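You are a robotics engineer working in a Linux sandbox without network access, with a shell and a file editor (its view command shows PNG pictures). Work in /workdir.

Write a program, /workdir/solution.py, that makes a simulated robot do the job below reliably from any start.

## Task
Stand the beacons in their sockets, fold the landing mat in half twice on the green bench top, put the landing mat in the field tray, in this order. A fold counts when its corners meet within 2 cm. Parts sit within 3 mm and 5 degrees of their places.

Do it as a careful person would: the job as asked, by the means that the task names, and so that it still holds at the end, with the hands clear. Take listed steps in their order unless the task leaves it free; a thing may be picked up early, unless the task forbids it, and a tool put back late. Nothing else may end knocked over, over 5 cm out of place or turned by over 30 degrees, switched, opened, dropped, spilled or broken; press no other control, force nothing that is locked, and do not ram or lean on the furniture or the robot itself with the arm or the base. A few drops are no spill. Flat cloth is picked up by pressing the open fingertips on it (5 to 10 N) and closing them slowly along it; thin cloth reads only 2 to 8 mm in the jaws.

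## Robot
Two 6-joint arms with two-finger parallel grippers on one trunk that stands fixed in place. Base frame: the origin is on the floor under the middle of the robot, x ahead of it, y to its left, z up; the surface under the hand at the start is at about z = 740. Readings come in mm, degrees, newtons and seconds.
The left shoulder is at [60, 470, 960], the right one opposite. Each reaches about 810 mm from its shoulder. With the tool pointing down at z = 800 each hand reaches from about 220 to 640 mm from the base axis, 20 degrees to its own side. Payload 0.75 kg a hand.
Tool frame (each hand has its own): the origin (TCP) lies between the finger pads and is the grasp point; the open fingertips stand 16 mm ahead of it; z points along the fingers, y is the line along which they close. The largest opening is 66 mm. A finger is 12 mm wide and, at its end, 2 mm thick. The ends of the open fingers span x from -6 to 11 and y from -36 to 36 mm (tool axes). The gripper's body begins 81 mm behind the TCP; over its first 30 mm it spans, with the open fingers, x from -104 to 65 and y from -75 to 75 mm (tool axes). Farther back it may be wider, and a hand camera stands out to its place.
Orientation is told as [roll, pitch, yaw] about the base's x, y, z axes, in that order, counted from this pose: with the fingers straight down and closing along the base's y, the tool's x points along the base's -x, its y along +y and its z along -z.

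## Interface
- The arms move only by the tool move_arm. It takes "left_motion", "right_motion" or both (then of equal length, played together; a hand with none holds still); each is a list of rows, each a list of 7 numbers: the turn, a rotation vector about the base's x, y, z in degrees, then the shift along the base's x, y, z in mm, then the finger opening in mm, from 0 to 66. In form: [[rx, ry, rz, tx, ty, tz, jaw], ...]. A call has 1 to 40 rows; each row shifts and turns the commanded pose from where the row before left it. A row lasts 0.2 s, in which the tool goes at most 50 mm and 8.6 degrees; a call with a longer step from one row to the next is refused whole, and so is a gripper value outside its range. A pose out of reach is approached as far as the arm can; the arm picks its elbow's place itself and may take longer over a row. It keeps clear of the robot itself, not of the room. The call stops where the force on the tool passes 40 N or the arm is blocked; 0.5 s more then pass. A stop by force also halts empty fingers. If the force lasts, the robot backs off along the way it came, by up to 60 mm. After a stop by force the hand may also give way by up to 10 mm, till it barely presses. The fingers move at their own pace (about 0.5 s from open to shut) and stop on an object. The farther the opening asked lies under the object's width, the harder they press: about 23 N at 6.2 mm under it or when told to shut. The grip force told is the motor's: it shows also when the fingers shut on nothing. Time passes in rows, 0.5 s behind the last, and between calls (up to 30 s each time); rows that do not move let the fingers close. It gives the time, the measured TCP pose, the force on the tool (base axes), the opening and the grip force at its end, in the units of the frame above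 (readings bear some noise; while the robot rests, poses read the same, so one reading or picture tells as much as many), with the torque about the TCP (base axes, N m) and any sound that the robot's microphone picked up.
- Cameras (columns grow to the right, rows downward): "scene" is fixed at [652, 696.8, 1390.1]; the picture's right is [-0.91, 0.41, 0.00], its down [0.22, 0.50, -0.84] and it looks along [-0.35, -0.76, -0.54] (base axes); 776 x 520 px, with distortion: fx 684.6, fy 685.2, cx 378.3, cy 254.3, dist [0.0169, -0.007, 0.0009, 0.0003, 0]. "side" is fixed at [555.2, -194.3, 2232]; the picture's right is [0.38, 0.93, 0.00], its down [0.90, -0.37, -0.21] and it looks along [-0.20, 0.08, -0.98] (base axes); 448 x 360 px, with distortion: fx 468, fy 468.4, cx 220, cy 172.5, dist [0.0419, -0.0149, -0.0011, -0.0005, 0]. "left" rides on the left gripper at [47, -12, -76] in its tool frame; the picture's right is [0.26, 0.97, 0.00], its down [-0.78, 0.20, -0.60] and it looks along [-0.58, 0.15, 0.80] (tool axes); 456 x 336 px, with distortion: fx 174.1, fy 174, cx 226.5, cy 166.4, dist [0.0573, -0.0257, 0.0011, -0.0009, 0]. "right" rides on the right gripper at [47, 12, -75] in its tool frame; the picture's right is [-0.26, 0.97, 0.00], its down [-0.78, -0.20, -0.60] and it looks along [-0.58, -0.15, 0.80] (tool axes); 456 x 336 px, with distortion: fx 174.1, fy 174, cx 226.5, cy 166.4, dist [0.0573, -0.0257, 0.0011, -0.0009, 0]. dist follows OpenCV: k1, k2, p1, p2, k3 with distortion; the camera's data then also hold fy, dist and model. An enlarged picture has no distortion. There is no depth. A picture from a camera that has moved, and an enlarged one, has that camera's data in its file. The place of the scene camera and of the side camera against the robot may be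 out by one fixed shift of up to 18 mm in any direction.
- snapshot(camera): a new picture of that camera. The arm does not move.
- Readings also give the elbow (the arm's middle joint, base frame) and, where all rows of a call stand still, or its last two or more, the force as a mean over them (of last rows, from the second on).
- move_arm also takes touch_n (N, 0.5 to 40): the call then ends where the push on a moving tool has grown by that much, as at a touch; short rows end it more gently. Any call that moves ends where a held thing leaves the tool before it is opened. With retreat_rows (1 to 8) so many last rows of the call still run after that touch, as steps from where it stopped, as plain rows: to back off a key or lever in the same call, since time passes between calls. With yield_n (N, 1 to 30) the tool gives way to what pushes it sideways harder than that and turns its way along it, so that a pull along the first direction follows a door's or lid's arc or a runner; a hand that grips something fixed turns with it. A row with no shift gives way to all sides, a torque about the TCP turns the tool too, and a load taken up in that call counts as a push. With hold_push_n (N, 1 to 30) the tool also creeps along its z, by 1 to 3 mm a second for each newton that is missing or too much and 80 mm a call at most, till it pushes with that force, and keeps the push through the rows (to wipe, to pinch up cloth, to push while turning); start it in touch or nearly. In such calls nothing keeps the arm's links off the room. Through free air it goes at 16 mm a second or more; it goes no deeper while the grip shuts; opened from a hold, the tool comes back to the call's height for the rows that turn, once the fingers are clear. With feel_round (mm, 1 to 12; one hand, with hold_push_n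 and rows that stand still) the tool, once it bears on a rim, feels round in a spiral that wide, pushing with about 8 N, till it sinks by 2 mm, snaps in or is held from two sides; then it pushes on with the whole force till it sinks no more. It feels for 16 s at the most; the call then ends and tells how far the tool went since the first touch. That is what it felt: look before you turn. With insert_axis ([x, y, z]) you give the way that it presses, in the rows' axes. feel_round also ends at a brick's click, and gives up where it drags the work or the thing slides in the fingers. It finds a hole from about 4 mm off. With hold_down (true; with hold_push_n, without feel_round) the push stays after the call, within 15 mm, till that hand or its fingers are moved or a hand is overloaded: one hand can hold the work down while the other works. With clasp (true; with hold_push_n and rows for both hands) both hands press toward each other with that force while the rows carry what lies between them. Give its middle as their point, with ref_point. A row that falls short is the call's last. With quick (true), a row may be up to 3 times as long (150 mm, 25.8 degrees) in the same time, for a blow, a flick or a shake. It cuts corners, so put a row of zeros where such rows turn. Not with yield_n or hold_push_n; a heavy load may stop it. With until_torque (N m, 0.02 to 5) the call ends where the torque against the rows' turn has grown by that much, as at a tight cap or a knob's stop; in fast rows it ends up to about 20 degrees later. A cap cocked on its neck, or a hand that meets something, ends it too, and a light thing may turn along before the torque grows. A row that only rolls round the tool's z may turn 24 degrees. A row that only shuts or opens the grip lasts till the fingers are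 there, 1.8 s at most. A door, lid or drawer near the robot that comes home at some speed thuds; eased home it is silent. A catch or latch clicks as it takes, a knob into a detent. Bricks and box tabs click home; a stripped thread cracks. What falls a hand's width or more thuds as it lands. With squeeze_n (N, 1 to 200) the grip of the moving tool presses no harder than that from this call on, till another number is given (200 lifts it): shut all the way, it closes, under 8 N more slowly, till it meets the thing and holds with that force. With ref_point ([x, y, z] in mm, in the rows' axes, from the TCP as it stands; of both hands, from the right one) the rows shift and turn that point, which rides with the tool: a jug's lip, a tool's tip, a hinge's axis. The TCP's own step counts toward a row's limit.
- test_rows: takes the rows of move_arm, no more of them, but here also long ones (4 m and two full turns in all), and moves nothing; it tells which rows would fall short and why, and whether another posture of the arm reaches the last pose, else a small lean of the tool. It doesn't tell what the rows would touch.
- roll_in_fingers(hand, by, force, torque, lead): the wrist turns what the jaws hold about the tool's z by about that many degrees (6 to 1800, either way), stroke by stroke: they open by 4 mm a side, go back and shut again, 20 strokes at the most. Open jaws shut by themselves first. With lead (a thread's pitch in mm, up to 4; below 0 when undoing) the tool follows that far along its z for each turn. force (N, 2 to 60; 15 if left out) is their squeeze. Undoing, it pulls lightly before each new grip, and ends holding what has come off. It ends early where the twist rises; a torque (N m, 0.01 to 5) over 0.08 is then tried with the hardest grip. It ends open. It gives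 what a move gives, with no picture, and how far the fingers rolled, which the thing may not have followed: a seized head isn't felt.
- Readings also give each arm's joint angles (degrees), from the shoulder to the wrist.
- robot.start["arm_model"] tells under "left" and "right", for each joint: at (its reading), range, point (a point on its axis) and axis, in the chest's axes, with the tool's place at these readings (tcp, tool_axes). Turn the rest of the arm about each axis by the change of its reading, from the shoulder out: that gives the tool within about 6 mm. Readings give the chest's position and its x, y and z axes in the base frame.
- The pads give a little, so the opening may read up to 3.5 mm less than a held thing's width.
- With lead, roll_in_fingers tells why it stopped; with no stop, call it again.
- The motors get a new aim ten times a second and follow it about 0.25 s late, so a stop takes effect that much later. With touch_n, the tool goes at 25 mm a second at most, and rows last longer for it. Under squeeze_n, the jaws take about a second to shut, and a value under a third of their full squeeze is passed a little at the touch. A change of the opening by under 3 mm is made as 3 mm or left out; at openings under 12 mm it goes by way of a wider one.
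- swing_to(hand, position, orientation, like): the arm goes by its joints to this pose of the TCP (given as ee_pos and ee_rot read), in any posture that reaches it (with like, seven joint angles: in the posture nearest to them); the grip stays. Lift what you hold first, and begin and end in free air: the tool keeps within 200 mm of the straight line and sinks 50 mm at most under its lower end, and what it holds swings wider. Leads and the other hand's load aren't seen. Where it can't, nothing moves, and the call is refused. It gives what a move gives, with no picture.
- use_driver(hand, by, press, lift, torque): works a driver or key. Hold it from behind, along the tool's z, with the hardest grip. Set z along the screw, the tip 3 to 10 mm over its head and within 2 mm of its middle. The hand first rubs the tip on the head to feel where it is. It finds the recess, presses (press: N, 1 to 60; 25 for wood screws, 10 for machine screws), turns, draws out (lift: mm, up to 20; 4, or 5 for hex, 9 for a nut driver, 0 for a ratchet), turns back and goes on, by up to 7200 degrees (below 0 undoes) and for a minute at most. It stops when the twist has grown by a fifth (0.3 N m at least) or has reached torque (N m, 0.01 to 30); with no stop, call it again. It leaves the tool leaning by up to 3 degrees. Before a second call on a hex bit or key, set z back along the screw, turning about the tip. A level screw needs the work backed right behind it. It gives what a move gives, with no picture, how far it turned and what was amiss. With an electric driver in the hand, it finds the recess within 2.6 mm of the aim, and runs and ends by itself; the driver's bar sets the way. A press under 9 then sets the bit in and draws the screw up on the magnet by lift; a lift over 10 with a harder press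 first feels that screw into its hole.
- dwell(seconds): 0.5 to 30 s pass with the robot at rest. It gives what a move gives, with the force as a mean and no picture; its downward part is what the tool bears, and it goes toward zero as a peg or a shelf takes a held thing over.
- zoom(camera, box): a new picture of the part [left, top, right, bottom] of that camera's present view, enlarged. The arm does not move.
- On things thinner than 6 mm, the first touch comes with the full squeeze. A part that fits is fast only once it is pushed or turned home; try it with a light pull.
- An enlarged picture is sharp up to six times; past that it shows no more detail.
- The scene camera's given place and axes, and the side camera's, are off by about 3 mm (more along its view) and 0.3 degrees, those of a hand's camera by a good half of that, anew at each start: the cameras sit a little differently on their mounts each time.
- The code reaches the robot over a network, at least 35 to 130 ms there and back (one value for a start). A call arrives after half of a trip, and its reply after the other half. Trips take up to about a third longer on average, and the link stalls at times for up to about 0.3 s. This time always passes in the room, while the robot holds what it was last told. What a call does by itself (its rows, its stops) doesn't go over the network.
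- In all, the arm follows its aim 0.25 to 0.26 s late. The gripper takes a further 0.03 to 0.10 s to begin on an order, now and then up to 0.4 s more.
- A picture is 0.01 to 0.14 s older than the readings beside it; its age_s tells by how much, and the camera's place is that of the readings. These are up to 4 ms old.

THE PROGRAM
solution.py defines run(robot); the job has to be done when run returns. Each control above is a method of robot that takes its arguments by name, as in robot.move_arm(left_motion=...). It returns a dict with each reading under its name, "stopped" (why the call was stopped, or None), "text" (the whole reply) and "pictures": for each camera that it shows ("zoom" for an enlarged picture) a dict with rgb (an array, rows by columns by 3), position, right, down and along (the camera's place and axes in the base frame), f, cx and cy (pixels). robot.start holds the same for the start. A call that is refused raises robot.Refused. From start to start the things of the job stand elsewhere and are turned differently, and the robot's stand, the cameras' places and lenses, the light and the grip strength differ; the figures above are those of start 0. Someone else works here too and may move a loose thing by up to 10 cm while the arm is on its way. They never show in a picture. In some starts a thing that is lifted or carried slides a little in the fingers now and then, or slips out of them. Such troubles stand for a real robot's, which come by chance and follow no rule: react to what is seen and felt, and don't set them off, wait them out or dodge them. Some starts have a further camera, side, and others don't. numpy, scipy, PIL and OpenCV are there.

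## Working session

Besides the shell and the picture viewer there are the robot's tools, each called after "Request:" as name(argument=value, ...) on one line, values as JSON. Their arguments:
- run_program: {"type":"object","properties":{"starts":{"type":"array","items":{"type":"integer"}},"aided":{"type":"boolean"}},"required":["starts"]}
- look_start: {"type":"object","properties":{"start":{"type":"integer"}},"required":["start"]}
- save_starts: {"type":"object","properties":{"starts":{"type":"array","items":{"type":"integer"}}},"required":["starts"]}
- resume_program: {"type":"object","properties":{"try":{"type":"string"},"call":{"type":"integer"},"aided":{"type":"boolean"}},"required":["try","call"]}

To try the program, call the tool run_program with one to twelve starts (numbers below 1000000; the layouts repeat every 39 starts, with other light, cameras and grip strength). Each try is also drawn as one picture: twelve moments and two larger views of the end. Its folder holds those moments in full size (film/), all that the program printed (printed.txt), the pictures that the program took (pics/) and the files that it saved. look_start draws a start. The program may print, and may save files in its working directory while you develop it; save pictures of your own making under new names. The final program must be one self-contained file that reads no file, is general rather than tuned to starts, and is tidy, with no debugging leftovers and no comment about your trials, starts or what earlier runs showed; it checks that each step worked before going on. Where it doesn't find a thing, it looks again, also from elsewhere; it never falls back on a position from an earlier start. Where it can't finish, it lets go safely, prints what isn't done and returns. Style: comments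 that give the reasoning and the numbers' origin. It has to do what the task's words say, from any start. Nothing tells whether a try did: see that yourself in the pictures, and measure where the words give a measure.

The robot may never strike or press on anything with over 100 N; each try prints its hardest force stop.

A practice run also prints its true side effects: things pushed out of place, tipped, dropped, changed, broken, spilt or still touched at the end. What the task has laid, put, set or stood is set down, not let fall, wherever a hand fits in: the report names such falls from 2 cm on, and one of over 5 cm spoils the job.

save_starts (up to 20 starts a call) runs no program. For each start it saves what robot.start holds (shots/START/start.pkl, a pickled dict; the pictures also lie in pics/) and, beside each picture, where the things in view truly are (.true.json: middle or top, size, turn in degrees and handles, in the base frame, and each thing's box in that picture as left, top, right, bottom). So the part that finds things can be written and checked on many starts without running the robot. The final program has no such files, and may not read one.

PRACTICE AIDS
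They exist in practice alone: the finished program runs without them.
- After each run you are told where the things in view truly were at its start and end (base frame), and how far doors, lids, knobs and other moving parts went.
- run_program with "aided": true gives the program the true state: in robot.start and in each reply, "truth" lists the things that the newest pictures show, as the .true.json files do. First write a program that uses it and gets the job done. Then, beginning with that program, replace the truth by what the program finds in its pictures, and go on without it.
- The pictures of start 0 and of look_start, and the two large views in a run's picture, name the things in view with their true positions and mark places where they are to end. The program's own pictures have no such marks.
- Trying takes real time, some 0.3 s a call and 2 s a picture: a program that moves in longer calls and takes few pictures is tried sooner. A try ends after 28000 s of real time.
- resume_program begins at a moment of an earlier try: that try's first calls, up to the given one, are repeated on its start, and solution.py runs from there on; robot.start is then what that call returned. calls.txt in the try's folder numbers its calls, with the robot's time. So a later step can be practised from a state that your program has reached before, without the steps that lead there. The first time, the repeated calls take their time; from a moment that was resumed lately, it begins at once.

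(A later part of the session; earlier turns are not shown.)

```bash
cd /workdir && for s in 1 17 3 6 7 20 11 14 16 19 24 33; do echo "== $s"; grep -E "VAR|FOLD1|F2 holds|rel|lean|tool|jaws|GAVE|F2=|off " runs/039_start$s/log.txt | cut -c1-200 | grep -v "^.*beacon" | tail -22; done
```

```text
== 1
VAR end 90 12 35 60.0
  TEXT 3 rows: right joints allow a turn about the tool's z of: [140.0, -200.0] / stopped in row 3 (right hand): the held thing left the tool; the commanded pose is now the measured one
 24 t=19 r [464.5,-272.3,821.5] [-0.4,0.4,0.0] F[-1,-1,-1] o24.9 g0  stopped in row 3 (right hand): the held thing left the tool; the commanded pose is now the measured one 
  edge d38 off -1.2
  edge d40 off 0.6
  LEVEL left z -0.1 off -0.4 [(3.1, 41), (2.4, 5), (1.9, 17), (1.0, 8), (0.7, -28), (0.7, -35)]
  LEVEL right z -3.0 off 2.8 [(3.0, 13), (2.3, 5), (1.6, 5), (0.9, 7), (0.3, 6), (-0.2, -34)]
FOLD1 err [9, 3, 6] [17, -5, 0] open 0.43
F2 holds [[277, -115], [434, -147]] 0 true [[291, -126, 0], [274, -121, 0]]
  edge d52 off -2.1
  LEVEL right z -1.5 off 4.9 [(2.9, 9), (2.2, 14), (1.8, 5), (1.2, -11), (1.0, -15), (0.5, -31)]
  rel [[-111, -28, -14], [-141, -20, -13]]
  rel [[-91, -39, -49], [-129, -37, -49]]
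  rel [[-26, -49, -81], [-67, -75, -109]]
  lean 12 margin -14 spare 27
  TEXT 4 rows: left hand out of reach, approached as far as the arm can: row 1 (row 1: the arm would meet the other arm; short by 17.0 mm and 4.0 degrees) / left joints allow a turn about the tool's z
  TEXT 9 rows: left hand out of reach, approached as far as the arm can: row 1 (row 1: the arm would meet the other arm; short by 11.0 mm and 2.0 degrees) / left joints allow a turn about the tool's z
  TEXT 3 rows: left hand out of reach, approached as far as the arm can: row 1 (row 1: the arm would meet the other arm; short by 32.0 mm and 6.0 degrees) / left joints allow a turn about the tool's z
  TEXT 3 rows: left hand out of reach, approached as far as the arm can: row 1 (row 1: the arm would meet the other arm; short by 33.0 mm and 6.0 degrees) / left joints allow a turn about the tool's z
  tool [[-15, -10, 98], [40, -21, 120]]
  jaws 0.0 tool [[-20, -5, 96], [39, -19, 121]]
GAVE UP the mat slipped out of the fingers
== 17
VAR loop 90 12 35 60.0
  edge d39 off -0.6
  edge d41 off -1.0
  LEVEL left z 1.7 off -0.9 [(2.7, 9), (2.1, 21), (1.3, 15), (0.9, -19), (0.8, -19), (0.8, -14)]
  LEVEL right z 0.2 off -0.0 [(2.6, 13), (2.1, 2), (1.2, 19), (0.8, 9), (-0.1, 6), (-0.4, -27)]
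FOLD1 err [-4, 9, 3] [6, -5, 0] open 0.39
F2 holds [[318, -115], [462, -125]] 0 true [[323, -124, 0], [317, -119, 0]]
  edge d53 off -4.9
  rel [[-106, -15, -15], [-123, -11, -15]]
  rel [[-93, -27, -47], [-110, -24, -49]]
  rel [[-19, -31, -99], [-30, -42, -112]]
  lean 12 margin -14 spare 26
  TEXT 11 rows: left hand out of reach, approached as far as the arm can: row 8 (row 8: the arm would meet the other arm; short by 17.0 mm and 3.0 degrees) / left joints allow a turn about the tool's 
  TEXT 3 rows: left hand out of reach, approached as far as the arm can: row 1 (row 1: the arm would meet the other arm; short by 26.0 mm and 1.0 degrees) / left joints allow a turn about the tool's z
  TEXT 6 rows: left hand out of reach, approached as far as the arm can: row 1 (row 1: the arm would meet the other arm; short by 18.0 mm and 1.0 degrees) / left joints allow a turn about the tool's z
  TEXT 11 rows: left hand out of reach, approached as far as the arm can: row 1 (row 1: the arm would meet the other arm; short by 12.0 mm and 1.0 degrees) / left joints allow a turn about the tool's 
  TEXT 4 rows: left hand out of reach, approached as far as the arm can: row 1 (row 1: the arm would meet the other arm; short by 33.0 mm and 2.0 degrees) / left joints allow a turn about the tool's z
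  TEXT 4 rows: left hand out of reach, approached as far as the arm can: row 1 (row 1: the arm would meet the other arm; short by 33.0 mm and 2.0 degrees) / left joints allow a turn about the tool's z
  tool [[0, -27, 135], [16, -38, 146]]
  jaws 0.0 tool [[0, -27, 136], [15, -37, 146]]
GAVE UP the mat slipped out of the fingers
== 3
  LEVEL left z 3.5 off -0.1 [(2.4, 30), (2.1, 19), (1.2, -22), (1.2, -17), (1.2, -14), (1.2, -19)]
  LEVEL right z 9.2 off 1.4 [(3.2, 2), (2.4, 5), (1.9, 3), (1.2, 1), (0.4, 0), (-0.2, -21)]
  TEXT 18 rows: left joints allow a turn about the tool's z of: [130.0, -210.0] / right joints allow a turn about the tool's z of: [200.0, -140.0] / stops so far: 1, the hardest at 40 N / stopped in r
 159 t=159 l [275.1,225.4,1064.2] [1.0,-0.6,-90.2] F[2,-4,-1] o1.6 g20 | r [274.9,-101.3,1064.6] [-0.5,-1.0,90.2] F[-1,-3,-2] o1.6 g19  stopped in row 5 (right hand): the force on the tool passed its 
FOLD1 err [11, 13, -8] [9, -5, -1] open 0.42
F2 holds [[305, -114], [455, -131]] 0 true [[314, -123, 0], [305, -118, 1]]
  edge d52 off 0.5
  LEVEL right z -1.1 off 1.4 [(3.1, 4), (2.3, 8), (1.8, 6), (1.5, -22)]
  rel [[-108, -32, -12], [-117, -32, -18]]
  rel [[-104, -39, -17], [-107, -44, -24]]
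  rel [[-57, -64, -45], [-54, -71, -49]]
  rel [[-26, -73, -42], [-21, -79, -45]]
  lean 12 margin -14 spare 26
  TEXT 9 rows: left hand out of reach, approached as far as the arm can: row 6 (row 6: the arm would meet the other arm; short by 16.0 mm and 2.0 degrees) / left joints allow a turn about the tool's z
  TEXT 3 rows: left hand out of reach, approached as far as the arm can: row 1 (row 1: the arm would meet the other arm; short by 27.0 mm and 1.0 degrees) / left joints allow a turn about the tool's z
  TEXT 6 rows: left hand out of reach, approached as far as the arm can: row 1 (row 1: the arm would meet the other arm; short by 20.0 mm and 2.0 degrees) / left joints allow a turn about the tool's z
  TEXT 12 rows: left hand out of reach, approached as far as the arm can: row 1 (row 1: the arm would meet the other arm; short by 11.0 mm and 1.0 degrees) / left joints allow a turn about the tool's 
  TEXT 4 rows: left hand out of reach, approached as far as the arm can: row 1 (row 1: the arm would meet the other arm; short by 35.0 mm and 3.0 degrees) / left joints allow a turn about the tool's z
  TEXT 4 rows: left hand out of reach, approached as far as the arm can: row 1 (row 1: the arm would meet the other arm; short by 35.0 mm and 3.0 degrees) / left joints allow a turn about the tool's z
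  tool [[-20, -78, 127], [-25, -81, 134]]
  jaws 0.0 tool [[-23, -58, 122], [-29, -61, 128]]
GAVE UP the mat slipped out of the fingers
== 6
  edge d42 off -2.1
  LEVEL left z 4.9 off 1.8 [(2.8, 25), (2.3, 0), (1.6, -1), (1.0, -42), (1.0, -45), (1.0, -40)]
  LEVEL right z 5.1 off 2.4 [(3.2, 6), (2.6, 6), (1.9, 5), (1.3, 7), (0.7, -3), (-0.1, -37)]
  edge d46 off -3.2
  LEVEL right z 0.0 off 3.0 [(3.7, 5), (3.2, 6), (2.4, 11), (1.9, 9), (1.0, 0), (0.6, 5), (-0.1, -35)]
FOLD1 err [-9, 0, 9] [1, 19, 6] open 0.38
F2 holds [[359, -124], [486, -98]] 0 true [[361, -111, 6], [360, -130, 0]]
  edge d58 off -4.7
  rel [[-88, -29, -22], [-92, -48, -23]]
  rel [[-78, -30, -57], [-72, -56, -59]]
  rel [[-45, -43, -77], [-4, -40, -93]]
  rel [[-46, -60, -60], [1, -26, -93]]
  lean 12 margin -14 spare 23
  TEXT 8 rows: left hand out of reach, approached as far as the arm can: row 5 (row 5: the arm would meet the other arm; short by 3.0 mm and 0.0 degrees) / left joints allow a turn about the tool's z 
  TEXT 3 rows: left hand out of reach, approached as far as the arm can: row 1 (row 1: the arm would meet the other arm; short by 22.0 mm and 1.0 degrees) / left joints allow a turn about the tool's z
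  TEXT 6 rows: left hand out of reach, approached as far as the arm can: row 1 (row 1: the arm would meet the other arm; short by 17.0 mm and 1.0 degrees) / left joints allow a turn about the tool's z
  TEXT 12 rows: left hand out of reach, approached as far as the arm can: row 1 (row 1: the arm would meet the other arm; short by 12.0 mm and 1.0 degrees) / left joints allow a turn about the tool's 
  TEXT 4 rows: left hand out of reach, approached as far as the arm can: row 1 (row 1: the arm would meet the other arm; short by 33.0 mm and 2.0 degrees) / left joints allow a turn about the tool's z
  TEXT 4 rows: left hand out of reach, approached as far as the arm can: row 1 (row 1: the arm would meet the other arm; short by 34.0 mm and 2.0 degrees) / left joints allow a turn about the tool's z
  tool [[28, -79, 118], [-14, -49, 146]]
  jaws 0.0 tool [[32, -74, 117], [-11, -43, 145]]
GAVE UP the mat slipped out of the fingers
== 7
  LEVEL left z 2.9 off 1.8 [(2.7, 53), (1.9, 27), (1.2, 0), (0.8, -38), (0.8, -36), (0.8, -34), (0.8, -27)]
  LEVEL right z 4.6 off 3.3 [(3.5, 6), (2.9, 4), (2.2, 3), (1.6, 5), (0.7, 10), (0.1, -1), (-0.3, -23)]
  TEXT 5 rows: left joints allow a turn about the tool's z of: [110.0, -230.0] / right joints allow a turn about the tool's z of: [230.0, -110.0] / stops so far: 1, the hardest at 40 N / stopped in ro
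 135 t=135 l [587.9,175.7,1117.8] [33.8,-16.9,-96.9] F[4,-3,3] o1.4 g19 | r [590.3,-165.0,1127.6] [-33.4,-17.4,96.0] F[-10,-6,-8] o1.6 g20  stopped in row 3 (right hand): the force on the tool passed 
FOLD1 err [-25, 16, 15] [6, 3, 1] open 0.41
F2 holds [[284, -128], [429, -148]] 0 true [[288, -129, 1], [282, -132, 0]]
  edge d47 off -0.0
  LEVEL right z 1.1 off 2.8 [(3.0, 17), (2.6, 6), (1.9, 10), (1.1, 10), (0.6, -11), (0.3, -23)]
  rel [[-125, -29, -9], [-133, -32, -13]]
  rel [[-118, -39, -18], [-125, -44, -25]]
  rel [[-106, -61, -18], [-112, -70, -23]]
  rel [[-84, -83, -21], [-85, -94, -24]]
  rel [[-58, -92, -37], [-56, -103, -40]]
  lean 12 margin -14 spare 28
  TEXT 8 rows: left hand out of reach, approached as far as the arm can: row 6 (row 6: the arm would meet the other arm; short by 10.0 mm and 0.0 degrees) / left joints allow a turn about the tool's z
  TEXT 4 rows: left hand out of reach, approached as far as the arm can: row 1 (row 1: the arm would meet the other arm; short by 18.0 mm and 0.0 degrees) / left joints allow a turn about the tool's z
  TEXT 9 rows: left hand out of reach, approached as far as the arm can: row 1 (row 1: the arm would meet the other arm; short by 12.0 mm and 0.0 degrees) / left joints allow a turn about the tool's z
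  TEXT 3 rows: left hand out of reach, approached as far as the arm can: row 1 (row 1: the arm would meet the other arm; short by 36.0 mm and 1.0 degrees) / left joints allow a turn about the tool's z
  TEXT 3 rows: left hand out of reach, approached as far as the arm can: row 1 (row 1: the arm would meet the other arm; short by 36.0 mm and 1.0 degrees) / left joints allow a turn about the tool's z
  tool [[7, -53, 89], [4, -63, 93]]
  jaws 0.0 tool [[7, -52, 89], [2, -64, 93]]
GAVE UP the mat slipped out of the fingers
== 20
  edge d46 off -1.0
  edge d48 off -0.1
  LEVEL left z 5.7 off 2.5 [(2.8, 9), (2.0, 16), (1.3, 2), (0.7, -15), (0.4, -42), (0.5, -29), (0.5, -34)]
  LEVEL right z 3.1 off 3.6 [(3.7, 6), (3.1, 6), (2.3, 6), (1.6, 3), (0.8, 2), (0.3, -3), (-0.5, -35)]
FOLD1 err [10, 2, 5] [-7, 1, 0] open 0.4
F2 holds [[289, -120], [440, -129]] 0 true [[287, -119, 0], [294, -120, 0]]
  edge d60 off -3.7
  rel [[-122, -10, -18], [-112, -16, -18]]
  rel [[-111, -23, -50], [-99, -30, -47]]
  rel [[-21, -32, -111], [-11, -35, -108]]
  rel [[6, -40, -108], [20, -40, -107]]
  rel [[26, -27, -109], [36, -19, -108]]
  lean 12 margin -14 spare 44
  TEXT 9 rows: left hand out of reach, approached as far as the arm can: row 5 (row 5: the arm would meet the other arm; short by 7.0 mm and 1.0 degrees) / left joints allow a turn about the tool's z 
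  TEXT 3 rows: left hand out of reach, approached as far as the arm can: row 1 (row 1: the arm would meet the other arm; short by 30.0 mm and 3.0 degrees) / left joints allow a turn about the tool's z
  TEXT 8 rows: left hand out of reach, approached as far as the arm can: row 1 (row 1: the arm would meet the other arm; short by 19.0 mm and 1.0 degrees) / left joints allow a turn about the tool's z
  TEXT 15 rows: left hand out of reach, approached as far as the arm can: row 1 (row 1: the arm would meet the other arm; short by 12.0 mm and 1.0 degrees) / left joints allow a turn about the tool's 
  TEXT 5 rows: left hand out of reach, approached as far as the arm can: row 1 (row 1: the arm would meet the other arm; short by 34.0 mm and 2.0 degrees) / left joints allow a turn about the tool's z
  TEXT 5 rows: left hand out of reach, approached as far as the arm can: row 1 (row 1: the arm would meet the other arm; short by 36.0 mm and 2.0 degrees) / left joints allow a turn about the tool's z
  tool [[-74, -74, 164], [-90, -69, 162]]
  jaws 0.0 tool [[-74, -76, 163], [-89, -70, 162]]
GAVE UP the mat slipped out of the fingers
== 11
VAR end 90 36 35 46.0
  edge d33 off -1.5
  edge d35 off -2.8
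  LEVEL left z 1.1 off -0.9 [(2.6, 34), (2.3, 23), (1.6, 19), (0.8, -25), (0.8, -19), (0.8, -13)]
  LEVEL right z 4.2 off 1.2 [(2.8, 15), (2.4, 4), (1.5, 5), (0.8, 5), (0.2, 14), (-0.6, -33)]
FOLD1 err [3, 10, 5] [12, -4, 0] open 0.45
F2 holds [[286, -112], [444, -126]] 0 true [[297, -121, 0], [285, -117, 0]]
  edge d47 off -0.9
  LEVEL right z 1.4 off 3.6 [(3.3, 20), (2.5, 9), (2.0, 10), (1.0, 2), (0.9, -25)]
  rel [[-116, -43, -13], [-133, -40, -19]]
  rel [[-106, -52, -24], [-116, -52, -48]]
  rel [[-54, -82, -55], [-31, -62, -112]]
  lean 12 margin -14 spare 29
  TEXT 11 rows: left hand out of reach, approached as far as the arm can: row 7 (row 7: the arm would meet the other arm; short by 3.0 mm and 0.0 degrees) / left joints allow a turn about the tool's z
  TEXT 4 rows: left hand out of reach, approached as far as the arm can: row 1 (row 1: the arm would meet the other arm; short by 24.0 mm and 1.0 degrees) / left joints allow a turn about the tool's z
  TEXT 7 rows: left hand out of reach, approached as far as the arm can: row 1 (row 1: the arm would meet the other arm; short by 18.0 mm and 2.0 degrees) / left joints allow a turn about the tool's z
  TEXT 13 rows: left hand out of reach, approached as far as the arm can: row 1 (row 1: the arm would meet the other arm; short by 11.0 mm and 1.0 degrees) / left joints allow a turn about the tool's 
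  TEXT 4 rows: left hand out of reach, approached as far as the arm can: row 1 (row 1: the arm would meet the other arm; short by 38.0 mm and 3.0 degrees) / left joints allow a turn about the tool's z
  TEXT 4 rows: left hand out of reach, approached as far as the arm can: row 1 (row 1: the arm would meet the other arm; short by 37.0 mm and 3.0 degrees) / left joints allow a turn about the tool's z
  tool [[-5, -83, 129], [-10, -56, 166]]
  jaws 0.0 tool [[-4, -73, 126], [-3, -51, 161]]
GAVE UP the mat slipped out of the fingers
== 14
VAR loop 90 36 35 46.0
  edge d33 off -1.1
  edge d35 off -0.5
  LEVEL left z 2.6 off 2.4 [(3.3, 5), (2.4, 19), (1.7, 8), (0.9, -4), (0.8, -41), (0.8, -30)]
  LEVEL right z 5.4 off 1.6 [(3.2, 8), (2.6, 0), (1.9, 9), (1.4, 7), (0.5, -5), (0.0, -36)]
FOLD1 err [-6, -5, 2] [-2, 9, 0] open 0.4
F2 holds [[308, -121], [457, -127]] 0 true [[304, -118, 0], [306, -127, 0]]
  edge d47 off -2.4
  rel [[-116, -14, -15], [-116, -24, -16]]
  rel [[-103, -25, -46], [-103, -36, -48]]
  rel [[-67, -62, -54], [-57, -75, -63]]
  lean 12 margin -14 spare 23
  TEXT 10 rows: left hand out of reach, approached as far as the arm can: row 8 (row 8: the arm would meet the other arm; short by 19.0 mm and 0.0 degrees) / left joints allow a turn about the tool's 
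  TEXT 6 rows: left hand out of reach, approached as far as the arm can: row 1 (row 1: the arm would meet the other arm; short by 14.0 mm and 2.0 degrees) / left joints allow a turn about the tool's z
  TEXT 12 rows: left hand out of reach, approached as far as the arm can: row 5 (row 5: the arm would meet the other arm; short by 7.0 mm and 1.0 degrees) / left joints allow a turn about the tool's z
  TEXT 3 rows: left hand out of reach, approached as far as the arm can: row 1 (row 1: the arm would meet the other arm; short by 34.0 mm and 4.0 degrees) / left joints allow a turn about the tool's z
  TEXT 3 rows: left hand out of reach, approached as far as the arm can: row 1 (row 1: the arm would meet the other arm; short by 34.0 mm and 4.0 degrees) / left joints allow a turn about the tool's z
  tool [[16, -17, 122], [9, -19, 140]]
  jaws 0.0 tool [[10, -1, 131], [1, 3, 150]]
GAVE UP the mat slipped out of the fingers
== 16
  edge d49 off -0.7
  LEVEL right z 1.3 off 2.7 [(3.1, 19), (2.3, 17), (1.6, 13), (1.0, 1), (0.6, -28)]
  rel [[-107, -25, 2], [-129, -31, -19]]
  rel [[-109, -24, -2], [-121, -41, -21]]
  rel [[-102, -46, -8], [-106, -68, -21]]
  rel [[-73, -74, -16], [-73, -100, -29]]
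  lean 12 margin -14 spare 26
  TEXT 9 rows: left hand out of reach, approached as far as the arm can: row 6 (row 6: the arm would meet the other arm; short by 11.0 mm and 2.0 degrees) / left joints allow a turn about the tool's z
  TEXT 3 rows: left hand out of reach, approached as far as the arm can: row 1 (row 1: the arm would meet the other arm; short by 25.0 mm and 1.0 degrees) / left joints allow a turn about the tool's z
  TEXT 5 rows: left hand out of reach, approached as far as the arm can: row 1 (row 1: the arm would meet the other arm; short by 19.0 mm and 0.0 degrees) / left joints allow a turn about the tool's z
  TEXT 10 rows: left hand out of reach, approached as far as the arm can: row 1 (row 1: the arm would meet the other arm; short by 12.0 mm and 0.0 degrees) / left joints allow a turn about the tool's 
  TEXT 3 rows: left hand out of reach, approached as far as the arm can: row 1 (row 1: the arm would meet the other arm; short by 39.0 mm and 1.0 degrees) / left joints allow a turn about the tool's z
  TEXT 3 rows: left hand out of reach, approached as far as the arm can: row 1 (row 1: the arm would meet the other arm; short by 37.0 mm and 1.0 degrees) / left joints allow a turn about the tool's z
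  tool [[12, -49, 88], [14, -72, 105]]
  jaws 0.5 tool [[13, -49, 88], [14, -72, 105]]
  TEXT 10 rows: left hand out of reach, approached as far as the arm can: row 1 (row 1: the arm would meet the other arm; short by 18.0 mm and 4.0 degrees) / left joints allow a turn about the tool's 
  tool [[-7, 13, 15], [9, -5, 22]]
  off [[0, 1, -1], [1, 0, -1]]
  rel [[77, -84, 17], [67, -113, 18]]
  rel [[4, 18, -7], [108, -94, 20], [99, -123, 21], [17, -8, -11]]
F2= [[-52, 70, 4], [51, -42, 31], [41, -71, 32], [-40, 44, 0]] at [407, -4] spread 171 flat 169 open 0.21
GAVE UP fold 2
== 19
 115 t=119 r [414.9,-426.6,832.4] [-2.0,32.6,-79.5] F[0,0,-1] o25.5 g0  stopped in row 4 (right hand): the held thing left the tool; the commanded pose is now the measured one 
  edge d52 off -0.9
  edge d54 off -0.6
  LEVEL left z 4.4 off -0.2 [(2.4, 33), (2.0, 20), (1.2, 13), (0.7, -7), (0.2, -28), (0.2, -23), (0.2, -27)]
  LEVEL right z 5.8 off 3.7 [(3.5, 5), (3.1, 6), (1.9, 2), (1.6, 2), (0.9, -6), (0.3, -3), (-0.5, -41)]
FOLD1 err [0, -1, 8] [-14, 8, 0] open 0.4
F2 holds [[292, -123], [450, -130]] 0 true [[290, -122, 0], [304, -130, 0]]
  edge d66 off -3.5
  rel [[-132, -9, -16], [-118, -17, -16]]
  rel [[-122, -22, -48], [-109, -29, -45]]
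  rel [[-81, -65, -71], [-70, -71, -68]]
  rel [[-17, -77, -90], [-10, -84, -87]]
  lean 12 margin -14 spare 24
  TEXT 10 rows: left hand out of reach, approached as far as the arm can: row 6 (row 6: the arm would meet the other arm; short by 28.0 mm and 4.0 degrees) / left joints allow a turn about the tool's 
  TEXT 4 rows: left hand out of reach, approached as far as the arm can: row 1 (row 1: the arm would meet the other arm; short by 29.0 mm and 2.0 degrees) / left joints allow a turn about the tool's z
  TEXT 8 rows: left hand out of reach, approached as far as the arm can: row 1 (row 1: the arm would meet the other arm; short by 18.0 mm and 2.0 degrees) / left joints allow a turn about the tool's z
  TEXT 15 rows: left hand out of reach, approached as far as the arm can: row 1 (row 1: the arm would meet the other arm; short by 12.0 mm and 1.0 degrees) / left joints allow a turn about the tool's 
  TEXT 5 rows: left hand out of reach, approached as far as the arm can: row 1 (row 1: the arm would meet the other arm; short by 34.0 mm and 3.0 degrees) / left joints allow a turn about the tool's z
  TEXT 5 rows: left hand out of reach, approached as far as the arm can: row 1 (row 1: the arm would meet the other arm; short by 33.0 mm and 3.0 degrees) / left joints allow a turn about the tool's z
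  tool [[-24, -67, 169], [-34, -77, 168]]
  jaws 0.0 tool [[-21, -62, 168], [-32, -71, 167]]
GAVE UP the mat slipped out of the fingers
== 24
  LEVEL right z -0.1 off 0.8 [(3.1, 18), (2.4, 12), (1.7, 11), (1.0, 11), (0.3, 23), (-0.4, 9), (-0.9, -29)]
  TEXT 2 rows: right joints allow a turn about the tool's z of: [190.0, -160.0] / stopped in row 2 (right hand): the held thing left the tool; the commanded pose is now the measured one
 160 t=164 r [307.2,-47.2,767.5] [1.5,0.0,74.7] F[-3,-5,0] o0.0 g26  stopped in row 2 (right hand): the held thing left the tool; the commanded pose is now the measured one 
  edge d46 off -7.2
  LEVEL right z 0.4 off 0.3 [(3.3, 19), (2.6, 18), (1.9, 14), (1.2, 15), (0.6, 6), (-0.1, 11), (-0.7, 8), (-1.3, 11), (-1.9, -10), (-2.7, -34)]
FOLD1 err [10, 4, 6] [-34, 40, 8] open 0.36
F2 holds [[374, -71], [491, -87]] 0 true [[407, -86, 13], [441, -126, 5]]
  edge d58 off -15.3
  LEVEL right z 0.8 off 1.7 [(2.6, 9), (2.0, 8), (1.5, 5), (1.2, -24)]
  rel [[-62, -23, 3], [-21, -48, -12]]
  rel [[-66, -20, 5], [-20, -49, 3]]
  rel [[-64, -16, 13], [-12, -49, 4]]
  rel [[-60, -20, 14], [-10, -52, -8]]
  rel [[-61, -23, 11], [-12, -58, -19]]
  lean 12 margin -14 spare 36
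  TEXT 3 rows: left hand out of reach, approached as far as the arm can: row 3 (row 3: the arm would meet the other arm; short by 17.0 mm and 2.0 degrees) / left joints allow a turn about the tool's z
  TEXT 7 rows: left hand out of reach, approached as far as the arm can: row 1 (row 1: the arm would meet the other arm; short by 12.0 mm and 1.0 degrees) / left joints allow a turn about the tool's z
  TEXT 3 rows: left hand out of reach, approached as far as the arm can: row 1 (row 1: the arm would meet the other arm; short by 27.0 mm and 2.0 degrees) / left joints allow a turn about the tool's z
  TEXT 3 rows: left hand out of reach, approached as far as the arm can: row 1 (row 1: the arm would meet the other arm; short by 28.0 mm and 2.0 degrees) / left joints allow a turn about the tool's z
  tool [[34, -21, 54], [-14, -53, 77]]
  jaws 0.0 tool [[28, 6, 40], [-24, -25, 46]]
GAVE UP the mat slipped out of the fingers
== 33
  LEVEL right z 0.1 off 2.6 [(3.3, 12), (2.6, 6), (2.0, 7), (1.1, 9), (0.5, 6), (-0.0, -5), (-0.8, -22)]
 166 t=188 l [566.4,170.8,1114.5] [29.3,-15.6,-93.3] F[-6,5,-7] o1.7 g23 | r [563.8,-148.1,1130.8] [-29.3,-18.3,96.3] F[8,7,5] o1.7 g23  stopped in row 15 (right hand): the force on the tool passed it
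FOLD1 err [0, -2, 9] [11, 22, 1] open 0.41
F2 holds [[342, -147], [491, -134]] 0 true [[355, -131, 1], [344, -153, 0]]
  edge d53 off -1.4
  edge d57 off -4.8
  LEVEL right z -1.4 off -0.5 [(-1.1, -39), (2.2, -1), (1.7, -54)]
  rel [[-82, -9, -18], [-91, -34, -19]]
  rel [[-70, -17, -47], [-76, -43, -49]]
  rel [[-16, -21, -84], [9, -24, -97]]
  rel [[9, -20, -85], [35, -14, -93]]
  rel [[20, -5, -81], [48, 3, -86]]
  lean 12 margin -14 spare 26
  TEXT 8 rows: left hand out of reach, approached as far as the arm can: row 4 (row 4: the arm would meet the other arm; short by 6.0 mm and 1.0 degrees) / left joints allow a turn about the tool's z 
  TEXT 3 rows: left hand out of reach, approached as far as the arm can: row 1 (row 1: the arm would meet the other arm; short by 25.0 mm and 2.0 degrees) / left joints allow a turn about the tool's z
  TEXT 6 rows: left hand out of reach, approached as far as the arm can: row 1 (row 1: the arm would meet the other arm; short by 18.0 mm and 1.0 degrees) / left joints allow a turn about the tool's z
  TEXT 11 rows: left hand out of reach, approached as far as the arm can: row 1 (row 1: the arm would meet the other arm; short by 12.0 mm and 1.0 degrees) / left joints allow a turn about the tool's 
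  TEXT 4 rows: left hand out of reach, approached as far as the arm can: row 1 (row 1: the arm would meet the other arm; short by 33.0 mm and 1.0 degrees) / left joints allow a turn about the tool's z
  TEXT 4 rows: left hand out of reach, approached as far as the arm can: row 1 (row 1: the arm would meet the other arm; short by 33.0 mm and 1.0 degrees) / left joints allow a turn about the tool's z
  tool [[-32, -59, 124], [-57, -50, 133]]
  jaws 0.0 tool [[-32, -58, 124], [-58, -50, 134]]
GAVE UP the mat slipped out of the fingers
```

```bash
cd /workdir; cat start0/pics/000_scene.true.json 2>/dev/null | head -60; ls shots | head -50
```

```text
1
10
1000
1001
11
117
118
12
123456
13
14
15
16
17
18
19
2
20
21
22
23
24
25
26
27
271828
28
29
3
30
31
31337
32
33
34
35
36
37
38
39
4
40
41
42
4242
5
500000
5003
6
```

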